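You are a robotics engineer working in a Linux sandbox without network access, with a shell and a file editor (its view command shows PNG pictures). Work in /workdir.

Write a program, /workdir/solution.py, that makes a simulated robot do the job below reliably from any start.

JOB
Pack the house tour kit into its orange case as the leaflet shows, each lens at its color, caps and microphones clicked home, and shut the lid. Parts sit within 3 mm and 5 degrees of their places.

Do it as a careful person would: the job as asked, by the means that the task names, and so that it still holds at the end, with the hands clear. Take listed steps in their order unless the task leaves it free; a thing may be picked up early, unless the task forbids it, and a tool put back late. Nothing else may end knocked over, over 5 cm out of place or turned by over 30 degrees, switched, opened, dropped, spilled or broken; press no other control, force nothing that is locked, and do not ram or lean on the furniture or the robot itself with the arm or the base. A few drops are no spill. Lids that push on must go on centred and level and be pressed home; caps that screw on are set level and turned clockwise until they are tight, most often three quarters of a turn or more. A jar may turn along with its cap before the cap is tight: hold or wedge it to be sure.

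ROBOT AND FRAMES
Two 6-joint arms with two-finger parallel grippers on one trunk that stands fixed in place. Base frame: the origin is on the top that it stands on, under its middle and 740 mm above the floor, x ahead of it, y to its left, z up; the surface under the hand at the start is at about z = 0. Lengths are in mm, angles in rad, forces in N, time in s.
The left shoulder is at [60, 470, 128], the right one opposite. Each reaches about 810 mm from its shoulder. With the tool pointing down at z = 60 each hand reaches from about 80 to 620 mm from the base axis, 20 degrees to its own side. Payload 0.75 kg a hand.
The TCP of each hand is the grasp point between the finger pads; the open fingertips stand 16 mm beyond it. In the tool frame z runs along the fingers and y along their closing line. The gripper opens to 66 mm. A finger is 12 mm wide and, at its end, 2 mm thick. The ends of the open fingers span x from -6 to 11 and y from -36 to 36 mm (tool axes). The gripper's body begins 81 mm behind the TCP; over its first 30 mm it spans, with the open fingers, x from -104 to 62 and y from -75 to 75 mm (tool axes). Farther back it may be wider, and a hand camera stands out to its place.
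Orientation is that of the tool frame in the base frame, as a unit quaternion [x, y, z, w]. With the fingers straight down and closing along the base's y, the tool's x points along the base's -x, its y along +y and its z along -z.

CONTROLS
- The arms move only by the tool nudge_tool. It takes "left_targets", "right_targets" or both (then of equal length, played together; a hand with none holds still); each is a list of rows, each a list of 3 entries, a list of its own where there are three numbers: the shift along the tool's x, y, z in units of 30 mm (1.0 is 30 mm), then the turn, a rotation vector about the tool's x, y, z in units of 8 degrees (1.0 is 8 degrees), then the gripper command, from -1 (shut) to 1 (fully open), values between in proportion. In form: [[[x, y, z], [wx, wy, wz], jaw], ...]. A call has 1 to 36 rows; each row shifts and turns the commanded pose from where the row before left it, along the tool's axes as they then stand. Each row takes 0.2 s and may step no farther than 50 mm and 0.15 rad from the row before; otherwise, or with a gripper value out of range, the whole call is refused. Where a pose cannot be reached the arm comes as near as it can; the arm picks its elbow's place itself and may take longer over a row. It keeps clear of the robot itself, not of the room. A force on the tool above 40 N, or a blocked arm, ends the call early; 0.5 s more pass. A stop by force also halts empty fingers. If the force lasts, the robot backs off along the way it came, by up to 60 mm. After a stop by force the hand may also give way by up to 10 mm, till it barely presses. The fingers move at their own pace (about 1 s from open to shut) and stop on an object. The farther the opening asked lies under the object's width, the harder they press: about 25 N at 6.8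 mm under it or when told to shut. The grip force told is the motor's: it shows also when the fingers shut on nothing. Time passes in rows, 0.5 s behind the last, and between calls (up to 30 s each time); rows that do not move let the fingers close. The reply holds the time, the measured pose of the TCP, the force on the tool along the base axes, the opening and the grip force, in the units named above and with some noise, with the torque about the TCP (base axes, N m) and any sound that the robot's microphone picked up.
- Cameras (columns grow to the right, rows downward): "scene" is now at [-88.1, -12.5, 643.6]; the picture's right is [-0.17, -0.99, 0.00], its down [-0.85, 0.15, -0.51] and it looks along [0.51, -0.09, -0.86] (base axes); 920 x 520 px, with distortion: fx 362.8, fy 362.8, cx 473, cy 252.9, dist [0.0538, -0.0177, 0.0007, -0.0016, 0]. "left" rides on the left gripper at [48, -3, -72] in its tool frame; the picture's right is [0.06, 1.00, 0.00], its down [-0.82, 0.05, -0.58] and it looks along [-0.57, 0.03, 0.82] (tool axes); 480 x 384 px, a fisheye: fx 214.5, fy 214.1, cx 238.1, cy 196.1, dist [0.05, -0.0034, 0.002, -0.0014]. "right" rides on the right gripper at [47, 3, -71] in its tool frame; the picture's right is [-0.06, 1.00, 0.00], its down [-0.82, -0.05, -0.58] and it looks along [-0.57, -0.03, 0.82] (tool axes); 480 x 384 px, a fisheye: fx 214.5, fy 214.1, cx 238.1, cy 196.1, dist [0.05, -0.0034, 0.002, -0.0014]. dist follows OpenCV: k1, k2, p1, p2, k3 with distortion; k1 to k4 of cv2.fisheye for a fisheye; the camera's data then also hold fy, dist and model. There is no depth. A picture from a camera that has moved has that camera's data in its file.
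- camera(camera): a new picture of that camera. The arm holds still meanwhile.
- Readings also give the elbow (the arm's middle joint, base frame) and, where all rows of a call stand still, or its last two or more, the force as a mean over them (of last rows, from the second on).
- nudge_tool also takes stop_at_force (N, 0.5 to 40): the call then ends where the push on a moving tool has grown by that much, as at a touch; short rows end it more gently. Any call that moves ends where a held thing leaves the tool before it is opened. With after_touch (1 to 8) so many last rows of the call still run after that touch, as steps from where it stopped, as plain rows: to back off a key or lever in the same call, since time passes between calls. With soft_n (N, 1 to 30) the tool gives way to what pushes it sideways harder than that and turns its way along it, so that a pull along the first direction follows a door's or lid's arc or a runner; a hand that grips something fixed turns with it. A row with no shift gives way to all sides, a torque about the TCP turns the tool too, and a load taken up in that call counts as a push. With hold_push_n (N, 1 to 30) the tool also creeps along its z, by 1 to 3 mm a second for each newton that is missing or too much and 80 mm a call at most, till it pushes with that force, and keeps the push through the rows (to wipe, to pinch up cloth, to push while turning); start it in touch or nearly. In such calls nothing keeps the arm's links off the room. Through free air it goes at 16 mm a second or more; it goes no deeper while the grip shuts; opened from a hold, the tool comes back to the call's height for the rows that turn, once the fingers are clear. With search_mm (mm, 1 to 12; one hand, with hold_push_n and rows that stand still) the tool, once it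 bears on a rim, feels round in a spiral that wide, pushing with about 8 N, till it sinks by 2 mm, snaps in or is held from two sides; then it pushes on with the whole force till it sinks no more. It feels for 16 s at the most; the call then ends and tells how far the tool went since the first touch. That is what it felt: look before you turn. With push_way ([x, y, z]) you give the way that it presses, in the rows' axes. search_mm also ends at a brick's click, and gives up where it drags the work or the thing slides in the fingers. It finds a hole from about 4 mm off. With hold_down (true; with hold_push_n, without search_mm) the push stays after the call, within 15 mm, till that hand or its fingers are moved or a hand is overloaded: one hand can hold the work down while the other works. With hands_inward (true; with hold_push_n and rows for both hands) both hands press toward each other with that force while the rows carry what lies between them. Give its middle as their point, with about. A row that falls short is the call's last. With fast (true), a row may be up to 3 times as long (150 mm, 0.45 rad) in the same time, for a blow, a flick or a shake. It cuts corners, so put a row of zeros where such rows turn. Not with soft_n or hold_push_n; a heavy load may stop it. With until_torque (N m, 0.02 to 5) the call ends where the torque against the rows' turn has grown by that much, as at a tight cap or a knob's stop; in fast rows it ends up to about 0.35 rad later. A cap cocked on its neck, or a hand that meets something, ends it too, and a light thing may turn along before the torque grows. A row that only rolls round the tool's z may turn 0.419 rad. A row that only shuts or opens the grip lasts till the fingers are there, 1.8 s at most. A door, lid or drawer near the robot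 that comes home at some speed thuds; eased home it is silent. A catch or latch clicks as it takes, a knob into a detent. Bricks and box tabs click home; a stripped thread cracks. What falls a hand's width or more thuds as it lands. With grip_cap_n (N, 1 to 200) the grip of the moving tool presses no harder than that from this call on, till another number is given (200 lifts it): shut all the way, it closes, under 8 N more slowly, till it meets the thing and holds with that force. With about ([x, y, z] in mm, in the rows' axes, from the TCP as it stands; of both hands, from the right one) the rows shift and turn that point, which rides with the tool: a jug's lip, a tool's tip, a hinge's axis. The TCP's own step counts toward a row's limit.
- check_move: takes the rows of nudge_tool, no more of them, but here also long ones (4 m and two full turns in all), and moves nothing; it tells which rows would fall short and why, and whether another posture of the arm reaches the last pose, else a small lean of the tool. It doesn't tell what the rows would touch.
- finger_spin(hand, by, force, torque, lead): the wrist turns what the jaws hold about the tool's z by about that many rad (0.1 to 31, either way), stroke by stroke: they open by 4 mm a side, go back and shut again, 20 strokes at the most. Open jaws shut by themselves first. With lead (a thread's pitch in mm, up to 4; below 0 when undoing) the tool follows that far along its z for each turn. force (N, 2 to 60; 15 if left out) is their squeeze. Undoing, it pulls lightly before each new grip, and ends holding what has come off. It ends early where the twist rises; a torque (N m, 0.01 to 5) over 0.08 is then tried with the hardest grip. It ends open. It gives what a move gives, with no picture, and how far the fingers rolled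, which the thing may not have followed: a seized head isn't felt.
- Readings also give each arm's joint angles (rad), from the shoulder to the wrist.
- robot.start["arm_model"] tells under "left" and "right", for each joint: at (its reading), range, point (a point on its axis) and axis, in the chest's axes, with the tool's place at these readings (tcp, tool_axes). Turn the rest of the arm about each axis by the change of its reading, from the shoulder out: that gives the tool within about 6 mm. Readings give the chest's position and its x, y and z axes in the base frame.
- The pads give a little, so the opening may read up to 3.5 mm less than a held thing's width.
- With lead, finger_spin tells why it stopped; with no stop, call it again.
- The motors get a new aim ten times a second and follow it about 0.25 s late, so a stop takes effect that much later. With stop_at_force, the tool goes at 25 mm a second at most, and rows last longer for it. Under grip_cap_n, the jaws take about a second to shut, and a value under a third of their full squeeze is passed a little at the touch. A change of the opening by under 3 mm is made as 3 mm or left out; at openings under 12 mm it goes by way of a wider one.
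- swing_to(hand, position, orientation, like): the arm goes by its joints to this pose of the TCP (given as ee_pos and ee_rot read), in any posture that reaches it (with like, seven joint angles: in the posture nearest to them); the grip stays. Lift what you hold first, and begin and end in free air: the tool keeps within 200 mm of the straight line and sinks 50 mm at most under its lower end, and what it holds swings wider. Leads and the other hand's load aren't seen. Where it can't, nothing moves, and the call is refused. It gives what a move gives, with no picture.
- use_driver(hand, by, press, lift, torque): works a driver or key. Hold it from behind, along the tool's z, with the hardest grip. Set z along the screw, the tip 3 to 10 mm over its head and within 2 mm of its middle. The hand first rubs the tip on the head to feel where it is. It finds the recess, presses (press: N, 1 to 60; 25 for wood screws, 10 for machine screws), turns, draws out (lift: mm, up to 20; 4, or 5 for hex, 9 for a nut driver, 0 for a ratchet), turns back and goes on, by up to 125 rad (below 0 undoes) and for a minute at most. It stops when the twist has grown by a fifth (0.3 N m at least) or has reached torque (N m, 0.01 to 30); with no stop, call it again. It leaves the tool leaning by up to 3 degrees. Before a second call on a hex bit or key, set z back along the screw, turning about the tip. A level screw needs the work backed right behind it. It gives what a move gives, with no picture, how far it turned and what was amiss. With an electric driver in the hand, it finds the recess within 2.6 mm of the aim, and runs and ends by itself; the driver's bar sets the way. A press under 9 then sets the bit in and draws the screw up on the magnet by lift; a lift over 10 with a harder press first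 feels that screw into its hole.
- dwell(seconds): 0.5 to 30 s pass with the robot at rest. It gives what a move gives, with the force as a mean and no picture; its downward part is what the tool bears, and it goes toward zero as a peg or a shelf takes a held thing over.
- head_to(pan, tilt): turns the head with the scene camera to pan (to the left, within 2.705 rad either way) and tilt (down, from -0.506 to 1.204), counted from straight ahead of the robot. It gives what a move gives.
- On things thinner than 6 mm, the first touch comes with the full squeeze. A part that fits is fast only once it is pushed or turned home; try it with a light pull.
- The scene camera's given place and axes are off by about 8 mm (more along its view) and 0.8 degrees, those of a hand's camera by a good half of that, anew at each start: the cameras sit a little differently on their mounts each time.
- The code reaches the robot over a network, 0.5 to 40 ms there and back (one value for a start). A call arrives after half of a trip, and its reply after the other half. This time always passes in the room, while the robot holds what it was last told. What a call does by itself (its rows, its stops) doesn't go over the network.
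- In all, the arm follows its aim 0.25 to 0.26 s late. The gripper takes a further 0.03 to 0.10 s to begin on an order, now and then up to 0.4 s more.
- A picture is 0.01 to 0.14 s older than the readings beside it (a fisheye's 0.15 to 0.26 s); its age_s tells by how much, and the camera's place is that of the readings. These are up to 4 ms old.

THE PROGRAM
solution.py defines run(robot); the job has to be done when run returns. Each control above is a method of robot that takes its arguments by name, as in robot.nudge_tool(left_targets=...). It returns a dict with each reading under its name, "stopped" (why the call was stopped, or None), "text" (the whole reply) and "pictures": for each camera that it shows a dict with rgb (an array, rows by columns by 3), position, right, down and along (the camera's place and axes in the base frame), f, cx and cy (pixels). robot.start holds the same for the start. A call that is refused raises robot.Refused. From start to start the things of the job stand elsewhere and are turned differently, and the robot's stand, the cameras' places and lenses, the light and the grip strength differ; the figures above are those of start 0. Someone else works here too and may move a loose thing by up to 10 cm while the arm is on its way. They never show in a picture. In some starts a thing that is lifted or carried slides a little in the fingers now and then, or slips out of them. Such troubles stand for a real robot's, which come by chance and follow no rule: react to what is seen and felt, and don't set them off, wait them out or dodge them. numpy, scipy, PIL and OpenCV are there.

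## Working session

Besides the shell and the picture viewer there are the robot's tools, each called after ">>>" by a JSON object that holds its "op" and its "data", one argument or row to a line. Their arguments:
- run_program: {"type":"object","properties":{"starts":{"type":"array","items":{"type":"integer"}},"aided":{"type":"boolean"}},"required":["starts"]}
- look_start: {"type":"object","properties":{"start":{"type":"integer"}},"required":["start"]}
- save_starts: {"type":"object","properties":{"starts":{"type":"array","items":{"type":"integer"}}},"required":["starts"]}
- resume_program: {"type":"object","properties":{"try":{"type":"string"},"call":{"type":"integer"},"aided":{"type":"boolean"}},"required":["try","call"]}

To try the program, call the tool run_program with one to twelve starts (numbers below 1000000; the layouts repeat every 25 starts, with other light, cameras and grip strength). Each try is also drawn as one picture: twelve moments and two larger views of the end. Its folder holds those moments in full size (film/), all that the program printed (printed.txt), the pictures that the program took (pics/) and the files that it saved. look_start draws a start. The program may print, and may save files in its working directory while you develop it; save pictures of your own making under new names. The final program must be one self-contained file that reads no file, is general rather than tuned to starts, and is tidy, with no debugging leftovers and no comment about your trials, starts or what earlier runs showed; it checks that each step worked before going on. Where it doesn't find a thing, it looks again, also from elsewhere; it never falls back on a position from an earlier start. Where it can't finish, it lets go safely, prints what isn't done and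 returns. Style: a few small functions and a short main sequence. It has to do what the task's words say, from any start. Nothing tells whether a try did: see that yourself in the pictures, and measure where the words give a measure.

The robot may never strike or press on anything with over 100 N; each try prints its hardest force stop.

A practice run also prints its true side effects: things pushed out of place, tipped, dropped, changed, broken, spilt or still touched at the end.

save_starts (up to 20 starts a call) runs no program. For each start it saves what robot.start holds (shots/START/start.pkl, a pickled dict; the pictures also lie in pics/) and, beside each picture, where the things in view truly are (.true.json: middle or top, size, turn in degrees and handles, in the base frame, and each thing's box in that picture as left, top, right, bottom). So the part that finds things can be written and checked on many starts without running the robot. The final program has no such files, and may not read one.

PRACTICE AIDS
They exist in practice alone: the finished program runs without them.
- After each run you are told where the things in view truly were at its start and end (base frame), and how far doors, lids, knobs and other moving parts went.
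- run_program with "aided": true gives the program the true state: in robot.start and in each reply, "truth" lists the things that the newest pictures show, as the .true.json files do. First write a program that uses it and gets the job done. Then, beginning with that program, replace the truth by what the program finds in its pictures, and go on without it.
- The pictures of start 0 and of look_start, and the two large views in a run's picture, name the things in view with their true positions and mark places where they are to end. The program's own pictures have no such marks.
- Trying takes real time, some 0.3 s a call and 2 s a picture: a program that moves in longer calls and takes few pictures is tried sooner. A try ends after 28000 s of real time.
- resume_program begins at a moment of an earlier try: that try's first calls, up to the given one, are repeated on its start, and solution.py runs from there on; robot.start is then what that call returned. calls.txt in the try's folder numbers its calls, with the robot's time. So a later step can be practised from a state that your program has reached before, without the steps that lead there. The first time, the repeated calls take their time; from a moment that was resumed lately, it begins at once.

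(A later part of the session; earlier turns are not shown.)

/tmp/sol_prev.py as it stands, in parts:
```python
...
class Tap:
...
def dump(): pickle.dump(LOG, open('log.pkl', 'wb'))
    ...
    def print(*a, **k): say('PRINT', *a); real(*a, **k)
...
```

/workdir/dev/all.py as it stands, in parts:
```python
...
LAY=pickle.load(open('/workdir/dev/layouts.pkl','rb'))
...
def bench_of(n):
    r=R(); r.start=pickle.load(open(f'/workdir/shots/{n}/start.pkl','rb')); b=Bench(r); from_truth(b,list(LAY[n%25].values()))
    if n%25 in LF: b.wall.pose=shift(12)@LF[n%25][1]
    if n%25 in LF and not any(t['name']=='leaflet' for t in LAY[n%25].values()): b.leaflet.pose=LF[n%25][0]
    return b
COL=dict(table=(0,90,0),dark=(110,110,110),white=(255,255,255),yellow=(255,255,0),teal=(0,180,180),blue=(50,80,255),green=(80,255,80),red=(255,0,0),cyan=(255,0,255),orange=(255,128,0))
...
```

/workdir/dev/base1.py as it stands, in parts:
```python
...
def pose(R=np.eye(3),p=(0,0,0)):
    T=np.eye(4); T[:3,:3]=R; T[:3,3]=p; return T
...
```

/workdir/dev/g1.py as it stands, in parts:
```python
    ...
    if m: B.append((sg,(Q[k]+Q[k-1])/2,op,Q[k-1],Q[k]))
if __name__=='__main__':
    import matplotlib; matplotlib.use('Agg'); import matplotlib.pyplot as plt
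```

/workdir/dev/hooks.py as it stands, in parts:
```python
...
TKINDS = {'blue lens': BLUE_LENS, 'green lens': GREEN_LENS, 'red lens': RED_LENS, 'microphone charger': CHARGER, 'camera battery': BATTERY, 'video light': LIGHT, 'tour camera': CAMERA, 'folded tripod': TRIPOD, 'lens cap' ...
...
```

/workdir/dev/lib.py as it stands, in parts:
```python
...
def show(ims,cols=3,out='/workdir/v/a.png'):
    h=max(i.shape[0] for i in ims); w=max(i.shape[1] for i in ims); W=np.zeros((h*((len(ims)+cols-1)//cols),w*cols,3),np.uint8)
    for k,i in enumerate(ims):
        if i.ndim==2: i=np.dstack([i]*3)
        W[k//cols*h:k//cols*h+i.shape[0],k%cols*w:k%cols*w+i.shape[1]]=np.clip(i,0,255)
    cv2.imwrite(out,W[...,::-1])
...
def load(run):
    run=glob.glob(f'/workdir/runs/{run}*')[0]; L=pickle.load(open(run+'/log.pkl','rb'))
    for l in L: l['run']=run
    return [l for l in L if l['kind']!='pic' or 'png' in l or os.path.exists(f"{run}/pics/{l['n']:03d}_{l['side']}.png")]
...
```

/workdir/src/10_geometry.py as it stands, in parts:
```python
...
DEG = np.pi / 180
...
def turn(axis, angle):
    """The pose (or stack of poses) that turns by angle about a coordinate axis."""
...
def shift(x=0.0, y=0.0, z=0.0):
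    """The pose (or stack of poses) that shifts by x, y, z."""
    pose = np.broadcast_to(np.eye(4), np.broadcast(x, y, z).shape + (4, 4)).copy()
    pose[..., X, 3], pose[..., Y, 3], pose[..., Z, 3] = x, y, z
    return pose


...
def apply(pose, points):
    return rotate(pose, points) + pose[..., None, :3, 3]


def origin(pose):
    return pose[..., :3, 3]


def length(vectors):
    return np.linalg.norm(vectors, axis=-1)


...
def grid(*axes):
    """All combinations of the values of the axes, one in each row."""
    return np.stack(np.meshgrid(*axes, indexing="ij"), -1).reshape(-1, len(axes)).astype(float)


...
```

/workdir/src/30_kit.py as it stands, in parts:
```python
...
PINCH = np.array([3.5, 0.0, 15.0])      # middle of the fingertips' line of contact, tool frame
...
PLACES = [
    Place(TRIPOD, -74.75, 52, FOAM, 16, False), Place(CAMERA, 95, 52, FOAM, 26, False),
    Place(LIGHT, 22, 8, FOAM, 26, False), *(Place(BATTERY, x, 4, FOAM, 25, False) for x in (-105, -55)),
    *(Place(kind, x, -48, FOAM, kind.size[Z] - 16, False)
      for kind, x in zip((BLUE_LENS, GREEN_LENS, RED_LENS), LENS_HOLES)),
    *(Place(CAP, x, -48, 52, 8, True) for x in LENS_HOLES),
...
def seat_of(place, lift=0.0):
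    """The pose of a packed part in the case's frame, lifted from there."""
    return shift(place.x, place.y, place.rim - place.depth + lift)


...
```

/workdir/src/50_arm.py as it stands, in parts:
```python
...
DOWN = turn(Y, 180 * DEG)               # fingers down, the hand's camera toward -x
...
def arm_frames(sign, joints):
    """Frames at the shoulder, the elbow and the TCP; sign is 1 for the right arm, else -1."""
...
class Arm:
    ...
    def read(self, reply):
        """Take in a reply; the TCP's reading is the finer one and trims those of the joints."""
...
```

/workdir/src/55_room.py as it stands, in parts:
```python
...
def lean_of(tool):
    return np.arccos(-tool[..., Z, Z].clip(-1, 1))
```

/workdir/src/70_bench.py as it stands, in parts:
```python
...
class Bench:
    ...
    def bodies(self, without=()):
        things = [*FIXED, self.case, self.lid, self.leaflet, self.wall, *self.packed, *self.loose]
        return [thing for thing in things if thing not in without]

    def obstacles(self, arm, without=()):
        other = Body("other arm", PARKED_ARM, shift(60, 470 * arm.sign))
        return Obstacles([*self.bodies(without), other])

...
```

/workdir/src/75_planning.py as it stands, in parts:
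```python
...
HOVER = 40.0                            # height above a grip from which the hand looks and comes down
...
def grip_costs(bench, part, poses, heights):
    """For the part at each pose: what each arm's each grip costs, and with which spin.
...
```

```bash
cd /workdir && ls runs | tr '\n' ' '; cat > /tmp/a.py <<'E'
exec(open('/workdir/dev/all.py').read())
import collections
for n in range(25):
    c=collections.Counter(t['name'] for t in LAY[n].values())
    miss={k:v-c.get(k,0) for k,v in {'blue lens':1,'green lens':1,'red lens':1,'microphone charger':1,'camera battery':2,'video light':1,'tour camera':1,'folded tripod':1,'lens cap':3,'clip microphone':2}.items() if c.get(k,0)!=v}
    cs=[t for t in LAY[n].values() if t['name']=='orange kit case'][0]
    P=np.array([t['centre'] for t in LAY[n].values() if t['name'] in TKINDS])
    print(n,cs['centre'][:2],cs['yaw'],'x',P[:,0].min(),P[:,0].max(),'y',P[:,1].min(),P[:,1].max(),'rmin',length(P[:,:2]).min().round(),miss)
print(list(LAY[0].items())[:2])
E
python3 /tmp/a.py
```

```text
003_start2 004_start2 005_start27 006_start0 007_start0 008_start0 009_start0 012_start27 013_start0 013_start27 013_start3 014_start7 015_start32 016_start57 017_start7 018_start7 019_start18 019_start6 019_start7 020_start18 020_start7 021_start13 021_start19 021_start3 021_start4 021_start7 022_start101 022_start102 022_start103 022_start104 022_start105 022_start106 022_start107 022_start108 022_start110 022_start111 022_start112 022_start113 023_start13 023_start19 023_start3 023_start4 023_start6 023_start7 024_start3 024_start7 0 [257.0, -64.0] -89.0 x 58.0 414.0 y -518.0 344.0 rmin 234.0 {}
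1 [339.0, -28.0] -88.0 x 120.0 522.0 y -335.0 376.0 rmin 200.0 {'microphone charger': 1}
2 [284.0, 29.0] -111.0 x 35.0 511.0 y -361.0 418.0 rmin 108.0 {}
3 [393.0, 11.0] -10.0 x 100.0 552.0 y -398.0 357.0 rmin 181.0 {}
4 [206.0, 29.0] -80.0 x 20.0 505.0 y -369.0 471.0 rmin 108.0 {}
5 [351.0, 3.0] -159.0 x 126.0 509.0 y -461.0 345.0 rmin 311.0 {'camera battery': 1}
6 [320.0, 40.0] -90.0 x 140.0 549.0 y -391.0 443.0 rmin 198.0 {}
7 [345.0, 24.0] -89.0 x 76.0 487.0 y -425.0 389.0 rmin 167.0 {}
8 [336.0, -91.0] -98.0 x 102.0 537.0 y -465.0 299.0 rmin 166.0 {'camera battery': 1}
9 [306.0, -45.0] -83.0 x 54.0 559.0 y -521.0 355.0 rmin 133.0 {}
10 [341.0, -35.0] -79.0 x 80.0 443.0 y -425.0 395.0 rmin 207.0 {'tour camera': 1}
11 [352.0, 58.0] -93.0 x 80.0 534.0 y -355.0 458.0 rmin 144.0 {}
12 [288.0, -49.0] -89.0 x -15.0 565.0 y -458.0 356.0 rmin 118.0 {}
13 [245.0, -51.0] -92.0 x -36.0 354.0 y -510.0 348.0 rmin 176.0 {}
14 [324.0, -15.0] -99.0 x 118.0 430.0 y -428.0 430.0 rmin 143.0 {'video light': 1}
15 [360.0, 3.0] -87.0 x 98.0 524.0 y -447.0 477.0 rmin 211.0 {}
16 [305.0, -116.0] -68.0 x 20.0 419.0 y -550.0 316.0 rmin 109.0 {}
17 [346.0, -48.0] -80.0 x 83.0 420.0 y -368.0 399.0 rmin 158.0 {'camera battery': 1}
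18 [351.0, -35.0] -95.0 x 138.0 489.0 y -373.0 384.0 rmin 175.0 {}
19 [227.0, 94.0] -4.0 x 24.0 349.0 y -423.0 404.0 rmin 161.0 {}
20 [329.0, 35.0] -92.0 x 110.0 399.0 y -406.0 467.0 rmin 123.0 {'camera battery': 1, 'tour camera': 1}
21 [243.0, -3.0] -78.0 x 56.0 421.0 y -451.0 452.0 rmin 248.0 {}
22 [235.0, -56.0] 10.0 x 48.0 511.0 y -499.0 374.0 rmin 228.0 {}
23 [336.0, -19.0] -96.0 x 150.0 528.0 y -370.0 458.0 rmin 185.0 {}
24 [306.0, -9.0] -6.0 x 105.0 561.0 y -440.0 428.0 rmin 198.0 {}
[(('orange kit case', (257.0, -64.0, 18.0)), {'name': 'orange kit case', 'centre': [257.0, -64.0, 18.0], 'size': [280.0, 180.0, 36.0], 'yaw': -89.0, 'tilt': 0, 'foot_top_z': [0.0, 36.0], 'box': [-17, -32, 194, 152]}), (('blue lens', (77.0, 221.0, 17.0)), {'name': 'blue lens', 'centre': [77.0, 221.0, 17.0], 'size': [34.0, 34.0, 34.0], 'yaw': -167.0, 'tilt': 0, 'foot_top_z': [0.0, 34.0], 'box': [279, -59, 310, -44]})]
```

```bash
cd /workdir && cat > dev/addlay.py <<'E'
exec(open('/workdir/dev/all.py').read())
import collections
WANT={'blue lens':1,'green lens':1,'red lens':1,'microphone charger':1,'camera battery':2,'video light':1,'tour camera':1,'folded tripod':1,'lens cap':3,'clip microphone':2}
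for run in sorted(glob.glob('/workdir/runs/'+sys.argv[1]+'*')):
    n=int(run.split('start')[1])%25
    if not os.path.exists(run+'/log.pkl'): continue
    for l in pickle.load(open(run+'/log.pkl','rb')):
        for t in l.get('truth') or []:
            c=collections.Counter(u['name'] for u in LAY[n].values())
            if t['name'] in WANT and c[t['name']]<WANT[t['name']] and t['foot_top_z'][0]<1 and t['centre'][0]>400 and all(length(np.array(u['centre'])-t['centre'])>20 for u in LAY[n].values()):
                LAY[n][(t['name'],tuple(t['centre']))]=t; print(n,t)
pickle.dump(LAY,open('/workdir/dev/layouts.pkl','wb'))
E
python3 dev/addlay.py 022; cat > dev/topview.py <<'E'
exec(open('/workdir/dev/all.py').read())
def topview(b,s=0.42):
    im=np.zeros((int(900*s),int(1300*s),3),np.uint8)+40
    for body in b.bodies():
        for so in body.shape.solids:
            P=apply(body.pose,so.corners); Q=np.c_[650-P[:,1],760-P[:,0]]*s
            col=COL.get(so.colour,(150,150,150))
            cv2.polylines(im,[cv2.convexHull(np.int32(Q))],True,tuple(int(c) for c in col) if so.colour!='dark' else (200,200,200),1,cv2.LINE_AA)
    return im
if __name__=='__main__':
    ims=[]
    for n in map(int,sys.argv[1:]):
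        im=topview(bench_of(n)); cv2.putText(im,str(n),(5,20),0,.7,(255,255,255)); ims.append(im)
    show(ims,3)
E
python3 dev/topview.py 0 1 2 4 8 9 10 12 15
```

```text
1 {'name': 'microphone charger', 'centre': [591.0, -97.0, 13.0], 'size': [72.0, 38.0, 26.0], 'yaw': 3.0, 'tilt': 0, 'foot_top_z': [0.0, 26.0]}
5 {'name': 'camera battery', 'centre': [405.0, -239.0, 20.0], 'size': [34.0, 13.0, 40.0], 'yaw': -158.0, 'tilt': 0, 'foot_top_z': [0.0, 40.0]}
8 {'name': 'camera battery', 'centre': [499.0, -125.0, 20.0], 'size': [34.0, 13.0, 40.0], 'yaw': 46.0, 'tilt': 0, 'foot_top_z': [0.0, 40.0]}
10 {'name': 'tour camera', 'centre': [514.0, -19.0, 21.0], 'size': [58.0, 35.0, 42.0], 'yaw': -177.0, 'tilt': 0, 'foot_top_z': [0.0, 42.0]}
```

View /workdir/v/a.png

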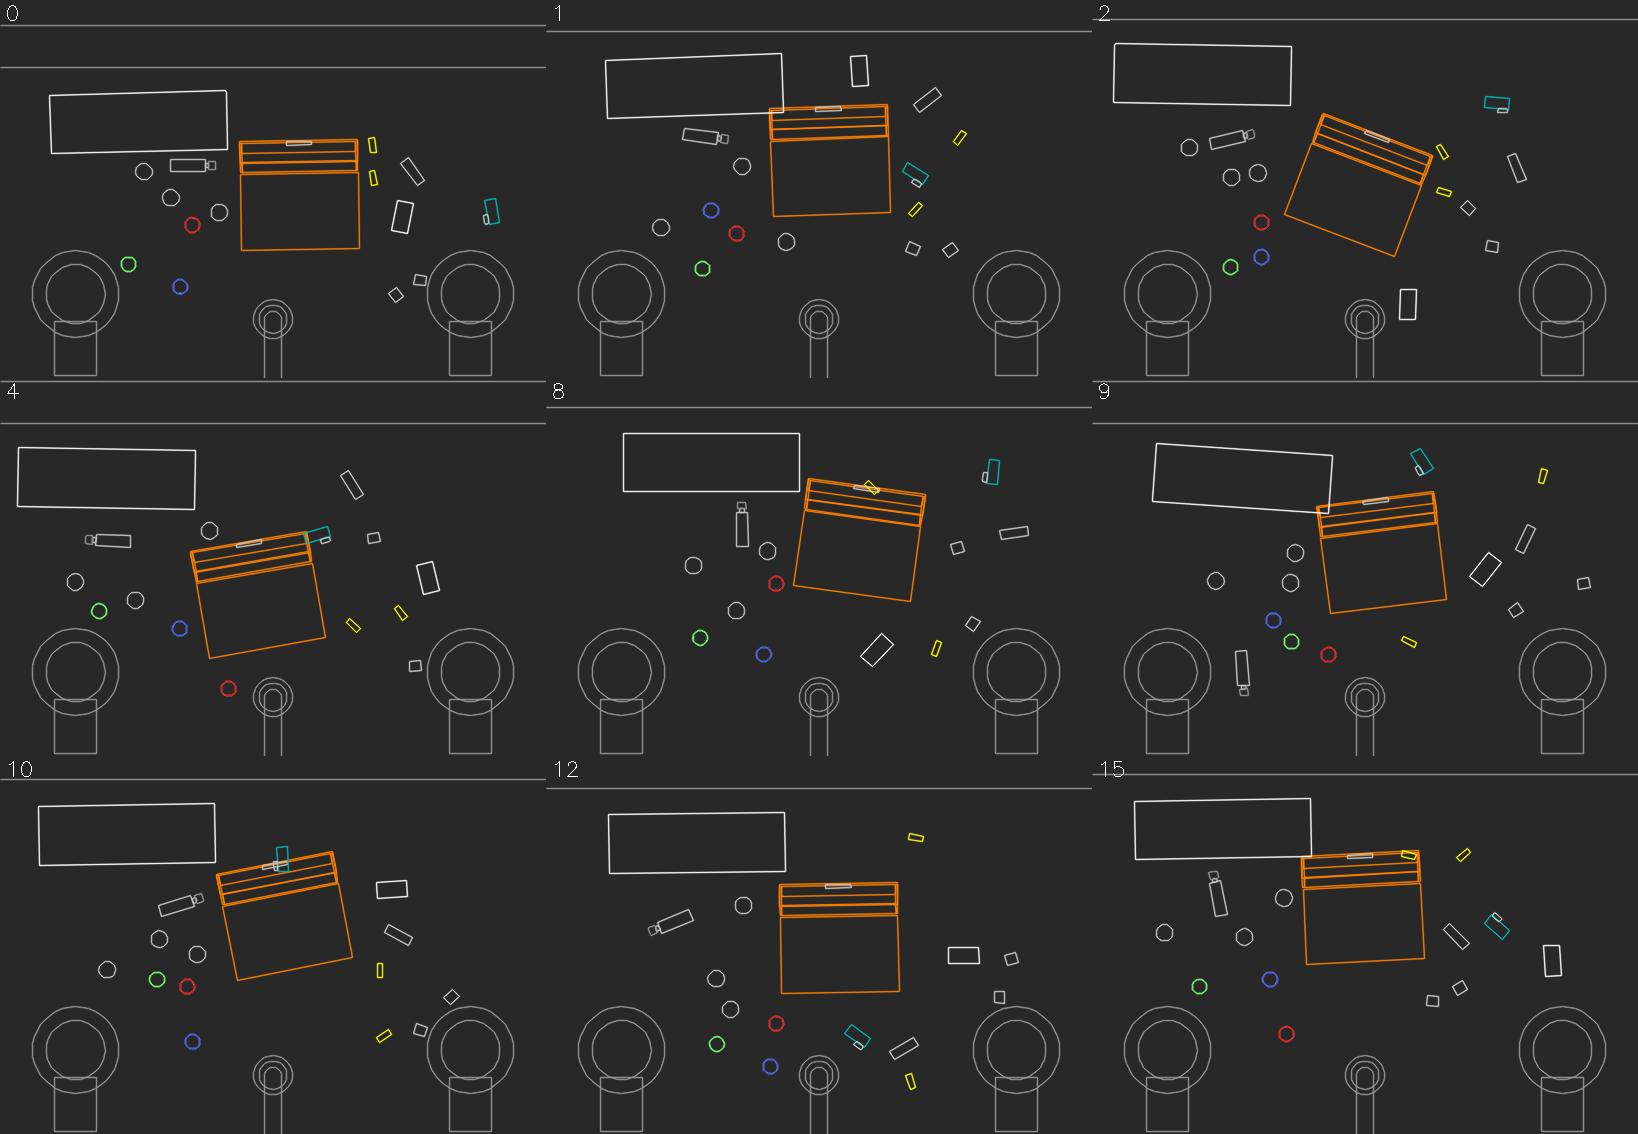

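```bash
cd /workdir && cat > dev/p1.py <<'E'
exec(open('/workdir/dev/all.py').read())
def explore(b,p):
    k=p.kind
    lean,side,spin=grid(np.arange(0,86,10)*DEG,np.arange(0,360,15)*DEG,np.arange(0,360,15)*DEG).T
    H=(turn(Z,side)@turn(Y,lean)@turn(Z,spin-side)@DOWN)[(lean>0)|(side==0)]
    top=apply(p.pose,k.shape.prisms[0].corners)[:,Z].max(); c=apply(p.pose,k.middle[None])[0]
    T=shift(c[0],c[1],top-min(10,top*.6))@H@shift(*-PINCH)
    cy=abs(T[:,:3,Y]@p.pose[:3,:3]); cy[:,k.size>60]=0; skew=np.arccos(cy.max(1).clip(0,1))/DEG; roll=np.arcsin(abs(T[:,Z,Y]))/DEG
    w=k.size[cy.argmax(1)]; op=np.minimum(w/np.cos(skew*DEG)+12+20*np.tan(skew*DEG),66)
    out=''
    for arm in b.arms:
        ob=b.obstacles(arm); ok=(skew<46)
        room=np.zeros(len(T)); room[ok]=ob.room(arm,T[ok],op[ok])
        for h in (12,30):
            f=room>.1; room[f]=np.minimum(room[f],ob.room(arm,shift(z=h)@T[f],op[f]))
        if room.max()<.1: continue
        out+='\n    '+arm.side
        for lim in (8,16,24,32,45):
            r=np.where(skew<lim,room,0); i=r.argmax(); out+=f' | <{lim}: {r[i]:.1f}'+(f' lean {lean_of(T[i])/DEG:.0f} roll {roll[i]:.0f} w{w[i]:.0f}' if r[i]>.1 else '')
    return out
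for n in range(25):
    b=bench_of(n)
    for pl in PLACES:
        ps=[p for p in b.loose if p.kind is pl.kind]
        if ps:
            cs=[grip_costs(b,p,p.pose[None],(0,HOVER))[0].min() for p in ps]; p=ps[int(np.argmin(cs))]
            if min(cs)>12: print(n,p.name,origin(p.pose).round(),'PICK',round(min(cs),1),explore(b,p),flush=True)
            seat=b.case.pose@seat_of(pl,4); c=grip_costs(b,p,seat[None],(0,pl.depth,pl.depth+26))[0].min()
            if c>9: print(n,p.name,origin(seat).round(),'SEAT',round(c,1))
            b.loose.remove(p)
        b.filled.append(pl)
E
time python3 dev/p1.py
```

```text
0 microphone [  95. -337.    7.] PICK inf 
    right | <8: 0.7 lean 30 roll 0 w24 | <16: 0.7 lean 30 roll 0 w24 | <24: 0.7 lean 30 roll 0 w24 | <32: 0.7 lean 30 roll 0 w24 | <45: 0.7 lean 30 roll 0 w24
1 charger [591. -97.   0.] PICK inf 
    right | <8: 0.0 | <16: 0.0 | <24: 0.0 | <32: 0.0 | <45: 0.2 lean 30 roll 21 w38
4 microphone [  73. -325.    7.] PICK inf 
    right | <8: 0.0 | <16: 0.0 | <24: 0.0 | <32: 0.0 | <45: 0.5 lean 40 roll 0 w24
8 battery [ 499. -125.    0.] PICK inf 
    right | <8: 0.0 | <16: 0.5 lean 50 roll 11 w34 | <24: 0.5 lean 50 roll 11 w34 | <32: 0.5 lean 50 roll 11 w34 | <45: 1.1 lean 60 roll 38 w34
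9 camera [ 561. -136.    0.] PICK inf 
    right | <8: 0.9 lean 10 roll 5 w58 | <16: 1.6 lean 20 roll 14 w58 | <24: 1.6 lean 20 roll 14 w58 | <32: 1.8 lean 30 roll 26 w26 | <45: 3.0 lean 50 roll 48 w42
10 camera [514. -23.   0.] PICK inf 
15 battery [ 524. -104.    0.] PICK inf 
    right | <8: 0.0 | <16: 0.0 | <24: 0.0 | <32: 0.9 lean 40 roll 27 w34 | <45: 3.0 lean 50 roll 33 w34
19 blue lens [115. 285.   0.] PICK inf 
    left | <8: 0.2 lean 50 roll 0 w34 | <16: 0.4 lean 60 roll 0 w34 | <24: 0.6 lean 40 roll 10 w34 | <32: 0.6 lean 40 roll 10 w34 | <45: 0.6 lean 40 roll 10 w34
19 red lens [ 24. 159.   0.] PICK 20.9 
    left | <8: 0.0 | <16: 0.0 | <24: 0.3 lean 40 roll 19 w34 | <32: 0.3 lean 40 roll 19 w34 | <45: 0.3 lean 40 roll 19 w34
real	0m38.121s
user	0m38.475s
sys	0m0.132s
```

```bash
cd /workdir && cat > dev/p2.py <<'E'
exec(open('/workdir/dev/all.py').read())
b=bench_of(0); print([ (j['range'],j['at']) for j in b.robot.start['arm_model']['right']['joints']] if 'joints' in b.robot.start['arm_model']['right'] else b.robot.start['arm_model']['right'])
rows=[]
for n in range(25):
    b=bench_of(n)
    for p in b.loose:
        c=p.centre; s=1 if c[1]<0 else -1; d=c[:2]-(60,-470*s); rows.append((length(d),np.arctan2(d[1]*s,d[0])/DEG,length(c[:2]),n,p.name,c.round()))
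print('near feet'); 
for r in sorted(rows,key=lambda r:r[0])[:22]: print(round(r[0]),round(r[1]),round(r[2]),*r[3:])
print('inner'); 
for r in sorted(rows,key=lambda r:-r[1])[:22]: print(round(r[0]),round(r[1]),round(r[2]),*r[3:])
print('far'); 
for r in sorted(rows,key=lambda r:-r[0])[:8]: print(round(r[0]),round(r[1]),round(r[2]),*r[3:])
E
python3 dev/p2.py; cat dev/x7.py | head -60
```

```text
{'at': [1.06814, 0.39968, 0.0, 0.87214, 0.0007, 1.88653, 1.06203], 'range': [[-3.05433, 3.05433], [-1.81514, 1.22173], [0.0, 0.0], [0.03491, 3.10669], [-3.05433, 3.05433], [-1.8326, 2.19911], [-3.05433, 3.05433]], 'point': [[60.0, -470.0, -48.0], [60.0, -470.0, 0.0], [60.0, -470.0, 0.0], [142.7, -319.6, 253.2], [234.7, -152.1, 312.1], [280.8, -68.4, 341.6], [279.8, -69.9, 236.8]], 'axis': [[0.0, 0.0, 1.0], [-0.8763, 0.4817, 0.0], [0.0, 0.0, 0.0], [-0.8763, 0.4817, 0.0], [0.4603, 0.8375, 0.2945], [-0.8764, 0.4815, 0.0007], [-0.0087, -0.0144, -0.9999]], 'slides': [False, False, False, False, False, False, False], 'tcp': [279.1, -71.3, 141.9], 'tool_axes': [[-1.0, -0.0056, 0.008], [-0.0057, 0.9999, -0.0143], [-0.0079, -0.0143, -0.9999]]}
near feet
123 75 363 0 microphone [  93. -351.    7.]
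127 68 368 10 microphone [ 107. -352.    7.]
129 19 465 14 microphone [ 182. -428.    7.]
129 18 467 13 microphone [ 183. -430.    7.]
129 69 365 22 microphone [ 106. -349.    7.]
132 54 389 16 microphone [ 138. -364.    7.]
132 84 347 4 microphone [  74. -339.    7.]
133 18 468 12 microphone [ 186. -429.    7.]
135 20 464 10 microphone [ 187. -425.    7.]
142 79 341 19 battery [  86. -330.   20.]
145 61 368 0 green lens [131. 344.  15.]
150 40 412 18 light [ 175. -373.   21.]
155 42 406 8 microphone [ 175. -366.    7.]
155 62 359 5 microphone [ 133. -333.    7.]
155 21 462 4 green lens [205. 414.  15.]
156 18 472 19 charger [ 209. -423.   13.]
159 89 317 21 green lens [ 62. 311.  15.]
159 47 391 20 green lens [168. 353.  15.]
163 67 343 2 green lens [124. 320.  15.]
163 83 318 13 green lens [ 79. 308.  15.]
164 9 496 6 green lens [222. 443.  15.]
168 37 416 16 microphone [ 193. -368.    7.]
inner
237 114 256 13 microphone [ -36. -253.    7.]
262 107 220 12 battery [ -15. -219.   20.]
310 97 164 16 blue lens [ 20. 163.  17.]
313 97 161 19 red lens [ 24. 159.  21.]
356 96 118 12 blue lens [ 21. 116.  17.]
366 96 108 4 red lens [ 20. 106.  21.]
366 95 109 16 camera [  28. -105.   21.]
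176 94 298 22 battery [  48. -294.   20.]
369 94 108 2 charger [  35. -102.   13.]
179 91 297 9 tripod [ 56. 291.  14.]
228 91 248 21 microphone [  56. -242.    7.]
232 91 245 19 microphone [  57. -238.    7.]
177 91 299 0 microphone [  58. -293.    7.]
159 89 317 21 green lens [ 62. 311.  15.]
267 89 213 12 light [  64. -203.   21.]
227 86 254 12 green lens [ 74. 243.  15.]
250 86 234 0 blue lens [ 77. 221.  17.]
336 86 158 17 charger [  83. -135.   13.]
239 86 244 22 microphone [  77. -232.    7.]
280 86 207 10 blue lens [ 80. 191.  17.]
214 86 268 7 blue lens [ 76. 257.  17.]
381 85 127 12 camera [ 90. -90.  21.]
far
649 35 599 1 charger [591. -97.  13.]
640 45 514 10 camera [514. -19.  21.]
614 35 573 24 battery [ 561. -115.   20.]
603 34 574 9 camera [ 559. -132.   21.]
591 38 534 15 battery [ 524. -104.   20.]
580 32 575 3 light [ 552. -162.   21.]
559 25 610 12 battery [ 565. -231.   20.]
558 38 514 8 battery [ 499. -125.   20.]
def _run(robot):
    b = Bench(robot); rng = np.random.default_rng(int(abs(robot.start['left_ee_pos'][0] * 1000 + robot.start['right_ee_pos'][1] * 77 + robot.start['left_wrist_force'][0] * 1e5)))
    for arm in b.arms:
        arm.follow([arm.joints - (0, 0.35, 0, 0, 0, 0), PARKED], rest=0); arm.reset_aim()
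    out = []; t0 = time.time()
    for arm, waist in ((b.arms[1], 0.3), (b.arms[0], 0.3)):
        q0 = np.array([waist, -0.15, 1.95, 0, 1.35, 0]); arm.follow([q0]); arm.reset_aim(); start = arm.aim.copy(); H = leaning_hands((0, 10, 20, 30, 40, 50, 60))
        for k in range(900 if arm.sign > 0 else 300):
            while True:
                if k % 5: r, a = rng.uniform(110, 330), rng.uniform(-0.9, 2.0); p = (60 + r * np.cos(a), arm.sign * (-470 + r * np.sin(a)), rng.uniform(15, 60) if k % 3 else rng.uniform(15, 250))
                else: r, a = rng.uniform(40, 120), rng.uniform(-3, 3); p = (r * np.cos(a), r * np.sin(a), rng.uniform(15, 60) if k % 3 else rng.uniform(15, 250))
                T = shift(*p) @ H[rng.integers(len(H))] @ turn(Z, rng.uniform(-.3, .3)); q = arm_joints(arm.sign, T)
                if (q > JOINT_LOW).all() and (q < JOINT_HIGH + (0.25 * (k % 7 == 0), 0, 0, 0, 0, 0)).all() and (k % 5 == 0 or q[2] > 2.45 or r < 170): break
            u = np.r_[np.linspace(0, 0.4, 7)[:-1], np.linspace(0.4, 1, 31)]; Q = start + u[:, None] * (q - start); Ts = arm_frames(arm.sign, Q)[2]; S = untwist(inverse(Ts[:-1]) @ Ts[1:])
            try: text = robot.check_move(**{arm.side + '_targets': [[(s[:3] / 30).tolist(), (s[3:] / (8 * DEG)).tolist(), 1.0 if k % 2 else -0.2] for s in S]})['text']
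            except robot.Refused as e: text = 'REFUSED ' + str(e)
            out.append((arm.sign, Q, k % 2, text))
        arm.follow([PARKED])
    pickle.dump(out, open('guard.pkl', 'wb'))
```

```bash
cd /workdir && cat > /tmp/a.py <<'E'
exec(open('/workdir/dev/all.py').read())
import re,collections
G=[]
for f in glob.glob('/workdir/runs/024*/guard.pkl'): G+=pickle.load(open(f,'rb'))
c=collections.Counter(re.sub(r'[-\d.]+','#',g[3])[:330] for g in G)
for k,v in c.most_common(8): print(v,k,'\n')
for s,Q,o,t in G:
    if Q[-1,0]>1.36: print(s,(Q[-1]/DEG).round(),origin(arm_frames(s,Q[-1])[2]).round(),t[:140].replace('\n',' '))
E
python3 /tmp/a.py | cut -c1-420 | head -70; cat dev/g1.py | head -30
```

```text
1586 every row is in reach 

72 right hand would fall short: row # (row #: the arm would meet the robot's body; short by # mm and # rad; no clear posture reaches the last pose from here; it does with the tool turned by [#, #, #] rad about the base axes) 

38 right hand would fall short: row #, #, #, #, #, #, #, # (row #: the arm would meet the robot's body; short by # mm and # rad; no clear posture reaches the last pose from here) 

38 right hand would fall short: row #, # (row #: the arm would meet the robot's body; short by # mm and # rad; no clear posture reaches the last pose from here; it does with the tool turned by [#, #, #] rad about the base axes) 

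36 right hand would fall short: row #, #, # (row #: the arm would meet the robot's body; short by # mm and # rad; no clear posture reaches the last pose from here; it does with the tool turned by [#, #, #] rad about the base axes) 

35 right hand would fall short: row #, #, #, #, #, #, # (row #: the arm would meet the robot's body; short by # mm and # rad; no clear posture reaches the last pose from here) 

34 right hand would fall short: row #, #, #, #, #, #, #, #, # (row #: the arm would meet the robot's body; short by # mm and # rad; no clear posture reaches the last pose from here) 

28 right hand would fall short: row #, #, #, #, #, # (row #: the arm would meet the robot's body; short by # mm and # rad; no clear posture reaches the last pose from here; it does with the tool turned by [#, #, #] rad about the base axes) 

1 [87. 44. 77. 53. 72. 32.] [-70.  39.  19.] right hand would fall short: row 27, 28, 29, 30, 31, 32, 33, 34, 35, 36 (row 27: the arm would meet the robot's body; short by 4.0 mm and 0.
1 [ 84. -31. 165. -40.  50. -26.] [ 172. -360.   33.] right hand would fall short: row 26, 27, 28, 29, 31, 32, 33, 34, 35, 36 (row 26: the arm would meet the robot's body; short by 4.0 mm and 0.
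1 [ 79.  16. 114.  40.  47. 113.] [ 42. -56.  36.] right hand would fall short: row 35, 36 (row 35: the arm would meet the robot's body; short by 9.0 mm and 0.035 rad; no clear posture reache
1 [ 88. -21. 152.  13.  50. -92.] [  32. -294.   37.] right hand would fall short: row 29, 30, 31, 32, 33, 34, 35, 36 (row 29: the arm would meet the robot's body; short by 7.0 mm and 0.052 rad;
1 [84. 38. 47. 20. 97. 59.] [ 44.  56. 168.] right hand would fall short: row 31, 32, 33, 34, 35, 36 (row 31: the arm would meet the robot's body; short by 10.0 mm and 0.0 rad; no clear
1 [ 80. -13. 148.  10.  74.  91.] [  44. -357.   48.] right hand would fall short: row 29, 30, 31, 32, 33, 34, 35, 36 (row 29: the arm would meet the robot's body; short by 4.0 mm and 0.017 rad;
1 [ 82.  35.  59.  49.  94. 121.] [-18.  43. 196.] right hand would fall short: row 33, 34, 35, 36 (row 33: the arm would meet the robot's body; short by 11.0 mm and 0.035 rad; no clear postu
1 [ 86.  23. 102.  23.  59.  21.] [ 23. -53.  23.] right hand would fall short: row 30, 31, 32, 33, 34, 35, 36 (row 30: the arm would meet the robot's body; short by 7.0 mm and 0.017 rad; no 
1 [ 81.  33.  92.  63.  53. 150.] [-4. 59. 48.] right hand would fall short: row 32, 33, 34, 35, 36 (row 32: the arm would meet the robot's body; short by 13.0 mm and 0.052 rad; no clear p
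1 [88. 55. 33.  8. 97.  8.] [55. 92. 64.] right hand would fall short: row 29, 30, 31, 32, 33, 34, 35, 36 (row 29: the arm would meet the robot's body; short by 11.0 mm and 0.017 rad
1 [88. 28. 92.  0. 60. 11.] [ 79. -18.  17.] right hand would fall short: row 29, 30, 31, 32, 33, 34, 35, 36 (row 29: the arm would meet the robot's body; short by 10.0 mm and 0.017 rad
1 [ 88. -10. 140.  -1.  69.  88.] [  69. -302.   51.] right hand would fall short: row 29, 30, 31, 32, 33, 34, 35, 36 (row 29: the arm would meet the robot's body; short by 6.0 mm and 0.017 rad;
1 [ 83.  22.  58.  17. 111. 165.] [ 54. -43. 246.] right hand would fall short: row 32, 33, 34, 35, 36 (row 32: the arm would meet the robot's body; short by 11.0 mm and 0.035 rad; no clear p
1 [ 83. -29. 160. -27.  49. 155.] [ 145. -339.   32.] right hand would fall short: row 30, 31, 32, 33, 34, 35, 36 (row 30: the arm would meet the robot's body; short by 4.0 mm and 0.017 rad; no 
1 [  84.   28.   78.   60.   87. -130.] [-63.  10. 183.] right hand would fall short: row 31, 32, 33, 34, 35, 36 (row 31: the arm would meet the robot's body; short by 10.0 mm and 0.052 rad; no cle
1 [86. 41. 64. 10. 76. 99.] [63. 59. 41.] right hand would fall short: row 30, 31, 32, 33, 34, 35, 36 (row 30: the arm would meet the robot's body; short by 9.0 mm and 0.017 rad; no 
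1 [ 78.  -7. 156. 154.  20.  29.] [  96. -145.   47.] right hand would fall short: row 36 (row 36: the arm would meet the robot's body; short by 12.0 mm and 0.07 rad; no clear posture reaches th
1 [84. 41. 67.  4. 81. 71.] [96. 25. 23.] right hand would fall short: row 31, 32, 33, 34, 35, 36 (row 31: the arm would meet the robot's body; short by 8.0 mm and 0.0 rad; no clear 
1 [ 86.  15.  81.   4.  93. 103.] [ 70. -69. 177.] right hand would fall short: row 30, 31, 32, 33, 34, 35, 36 (row 30: the arm would meet the robot's body; short by 9.0 mm and 0.017 rad; no 
1 [88. 31. 83.  0. 55. 49.] [77. 44. 32.] right hand would fall short: row 29, 30, 31, 32, 33, 34, 35, 36 (row 29: the arm would meet the robot's body; short by 13.0 mm and 0.017 rad
1 [ 87.  40.  64.   9.  72. 126.] [57. 78. 47.] right hand would fall short: row 29, 30, 31, 32, 33, 34, 35, 36 (row 29: the arm would meet the robot's body; short by 7.0 mm and 0.017 rad;
1 [ 87.  21. 104.   8.  47. 103.] [ 67. -33.  19.] right hand would fall short: row 30, 31, 32, 33, 34, 35, 36 (row 30: the arm would meet the robot's body; short by 10.0 mm and 0.017 rad; no
1 [  78.   -3.  120.   18.  121. -102.] [  37. -317.  196.] right hand would fall short: row 36 (row 36: the arm would meet the robot's body; short by 6.0 mm and 0.07 rad; no clear posture reaches the
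1 [ 85.  33.  87.  35.  52. 128.] [18. 50. 21.] right hand would fall short: row 31, 32, 33, 34, 35, 36 (row 31: the arm would meet the robot's body; short by 12.0 mm and 0.035 rad; no cle
1 [ 88.  -8. 154.  92.  20.  50.] [   3. -174.   33.] right hand would fall short: row 29, 30, 31, 32, 33, 34, 35, 36 (row 29: the arm would meet the robot's body; short by 6.0 mm and 0.035 rad;
1 [ 89.  39.  63.  43. 104.  37.] [-66. -18. 131.] right hand would fall short: row 28, 29, 30, 31, 32, 33, 34, 35, 36 (row 28: the arm would meet the robot's body; short by 10.0 mm and 0.017
1 [ 88. -20. 115.  -1. 115. -57.] [  69. -320.  231.] right hand would fall short: row 29, 30, 31, 32, 33, 34, 35, 36 (row 29: the arm would meet the robot's body; short by 6.0 mm and 0.052 rad;
1 [ 85.  50.  59.  21. 116.  78.] [ 36. -53.  44.] right hand would fall short: row 31, 32, 33, 34, 35, 36 (row 31: the arm would meet the robot's body; short by 10.0 mm and 0.017 rad; no cle
1 [ 87. -21. 144.  23.  50. -16.] [  10. -236.   80.] right hand would fall short: row 29, 30, 31, 32, 33, 34, 35, 36 (row 29: the arm would meet the robot's body; short by 6.0 mm and 0.017 rad;
-1 [ 80.  27.  88.  22.  60. -50.] [ 78. -18.  56.] left hand would fall short: row 34, 35, 36 (row 34: the arm would meet the robot's body; short by 11.0 mm and 0.035 rad; no clear posture re
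-1 [  79.   39.   70.   32.   64. -141.] [ 75. -89.  49.] left hand would fall short: row 35, 36 (row 35: the arm would meet the robot's body; short by 7.0 mm and 0.035 rad; no clear posture reaches
-1 [ 87.  27.  86.  -0.  67. 142.] [87.  7. 53.] left hand would fall short: row 30, 31, 32, 33, 34, 35, 36 (row 30: the arm would meet the robot's body; short by 11.0 mm and 0.017 rad; no 
-1 [ 83.  48.  62.  15. 107. 115.] [60. 41. 31.] left hand would fall short: row 32, 33, 34, 35, 36 (row 32: the arm would meet the robot's body; short by 11.0 mm and 0.035 rad; no clear po
-1 [  83.   20.  116.   60.   43. -142.] [-8. 43. 19.] left hand would fall short: row 30, 31, 32, 33, 34, 35, 36 (row 30: the arm would meet the robot's body; short by 4.0 mm and 0.017 rad; no c
-1 [ 83. -40. 147.  -6.  82.   4.] [ 93. 363. 113.] left hand would fall short: row 32, 33, 34, 35, 36 (row 32: the arm would meet the robot's body; short by 5.0 mm and 0.017 rad; no clear pos
-1 [  80.   40.   79.   47.   56. -157.] [ 36. -87.  22.] left hand would fall short: row 34, 35, 36 (row 34: the arm would meet the robot's body; short by 7.0 mm and 0.035 rad; no clear posture rea
-1 [87. 47. 60. 17. 85. 12.] [ 29. -42.  17.] left hand would fall short: row 29, 30, 31, 32, 33, 34, 35, 36 (row 29: the arm would meet the robot's body; short by 6.0 mm and 0.017 rad; 
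-1 [  86.   14.  110.    1.   46. -139.] [83. 59. 40.] left hand would fall short: row 30, 31, 32, 33, 34, 35, 36 (row 30: the arm would meet the robot's body; short by 12.0 mm and 0.087 rad; no 
1 [ 88.  14. 109.  11.  53.  89.] [ 42. -70.  43.] right hand would fall short: row 29, 30, 31, 32, 33, 34, 35, 36 (row 29: the arm would meet the robot's body; short by 11.0 mm and 0.017 rad
1 [  87.   50.   49.   17.   91. -145.] [30. 60. 36.] right hand would fall short: row 29, 30, 31, 32, 33, 34, 35, 36 (row 29: the arm would meet the robot's body; short by 6.0 mm and 0.035 rad;
1 [ 83. -44. 135. -10.  88. 153.] [ 110. -337.  185.] right hand would fall short: row 32, 33, 34, 35, 36 (row 32: the arm would meet the robot's body; short by 4.0 mm and 0.035 rad; no clear po
1 [ 88.   8. 133.  -2.  88.  13.] [  72. -335.   53.] right hand would fall short: row 29, 30, 31, 32, 33, 34, 35, 36 (row 29: the arm would meet the robot's body; short by 4.0 mm and 0.017 rad;
1 [85. 23. 87. 51. 81. 62.] [-57. -16. 150.] right hand would fall short: row 30, 31, 32, 33, 34, 35, 36 (row 30: the arm would meet the robot's body; short by 5.0 mm and 0.017 rad; no 
1 [ 84.   0. 142.  82.  22. 152.] [  22. -118.   36.] right hand would fall short: row 32, 33, 34, 35, 36 (row 32: the arm would meet the robot's body; short by 9.0 mm and 0.087 rad; no clear po
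1 [ 81.  17. 107.  24.  51. -69.] [ 64. -47.  38.] right hand would fall short: row 34, 35, 36 (row 34: the arm would meet the robot's body; short by 10.0 mm and 0.035 rad; no clear posture r
1 [  82.   44.   57.   59.   92. -160.] [-33.  70. 147.] right hand would fall short: row 33, 34, 35, 36 (row 33: the arm would meet the robot's body; short by 11.0 mm and 0.052 rad; no clear postu
1 [ 81.  -6. 162. -79.  50. 122.] [ 237. -323.   29.] right hand would fall short: row 34, 35, 36 (row 34: the arm would meet the robot's body; short by 5.0 mm and 0.035 rad; no clear posture re
1 [ 85.  45.  60.   8.  93. -55.] [76. 12. 34.] right hand would fall short: row 31, 32, 33, 34, 35, 36 (row 31: the arm would meet the robot's body; short by 13.0 mm and 0.035 rad; no cle
1 [ 82.  26. 102.  53.  72. 109.] [-32. -51.  58.] right hand would fall short: row 30, 31, 32, 33, 34, 35, 36 (row 30: the arm would meet the robot's body; short by 8.0 mm and 0.035 rad; no 
1 [ 81. -66. 158. -55.  55. -38.] [ 218. -333.  191.] right hand would fall short: row 34, 35, 36 (row 34: the arm would meet the robot's body; short by 3.0 mm and 0.07 rad; no clear posture rea
1 [  80.   21.  108.   40.   47. -108.] [ 43. -29.  24.] right hand would fall short: row 34, 35, 36 (row 34: the arm would meet the robot's body; short by 5.0 mm and 0.017 rad; no clear posture re
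1 [ 84.   2. 105.  42.  61.   7.] [-16. -51. 182.] right hand would fall short: row 31, 32, 33, 34, 35, 36 (row 31: the arm would meet the robot's body; short by 8.0 mm and 0.017 rad; no clea
1 [ 79.  45.  57.  15.  91. -99.] [102.  34.  48.] right hand would fall short: row 35, 36 (row 35: the arm would meet the robot's body; short by 13.0 mm and 0.052 rad; no clear posture reach
1 [ 89.  24. 107.  82.  24. 115.] [-7. 65. 52.] right hand would fall short: row 28, 29, 30, 31, 32, 33, 34, 35, 36 (row 28: the arm would meet the robot's body; short by 4.0 mm and 0.017 
exec(open('/workdir/dev/all.py').read())
import re,collections
D=[d for f in sorted(glob.glob('/workdir/runs/02[34]*/guard.pkl')) for d in pickle.load(open(f,'rb'))]
B=[];FREE=[]
for sg,Q,op,t in D:
    m=re.search(r'\(row (\d+):',t); k=int(m.group(1)) if m else 37
    FREE+=[(sg,q,op) for q in Q[max(k-12,0):k:2][::-1]]
    if m: B.append((sg,(Q[k]+Q[k-1])/2,op,Q[k-1],Q[k]))
if __name__=='__main__':
    import matplotlib; matplotlib.use('Agg'); import matplotlib.pyplot as plt
```

```bash
cd /workdir && cat dev/ed.py
cp -r src /tmp/src_ctx7
```

```text
def sub(f,a,b,n=1):
    import glob
    f=glob.glob('/workdir/src/'+f+'*')[0] if '/' not in f else f
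    s=open(f).read(); assert s.count(a)>=1,(f,a); assert n==0 or s.count(a)==n,(f,a,s.count(a)); open(f,'w').write(s.replace(a,b))
def cut(f,a,b,new):
    import glob
    f=glob.glob('/workdir/src/'+f+'*')[0] if '/' not in f else f
    s=open(f).read(); i=s.index(a); j=len(s) if b is None else s.index(b,i+1); open(f,'w').write(s[:i]+new+s[j:])
```

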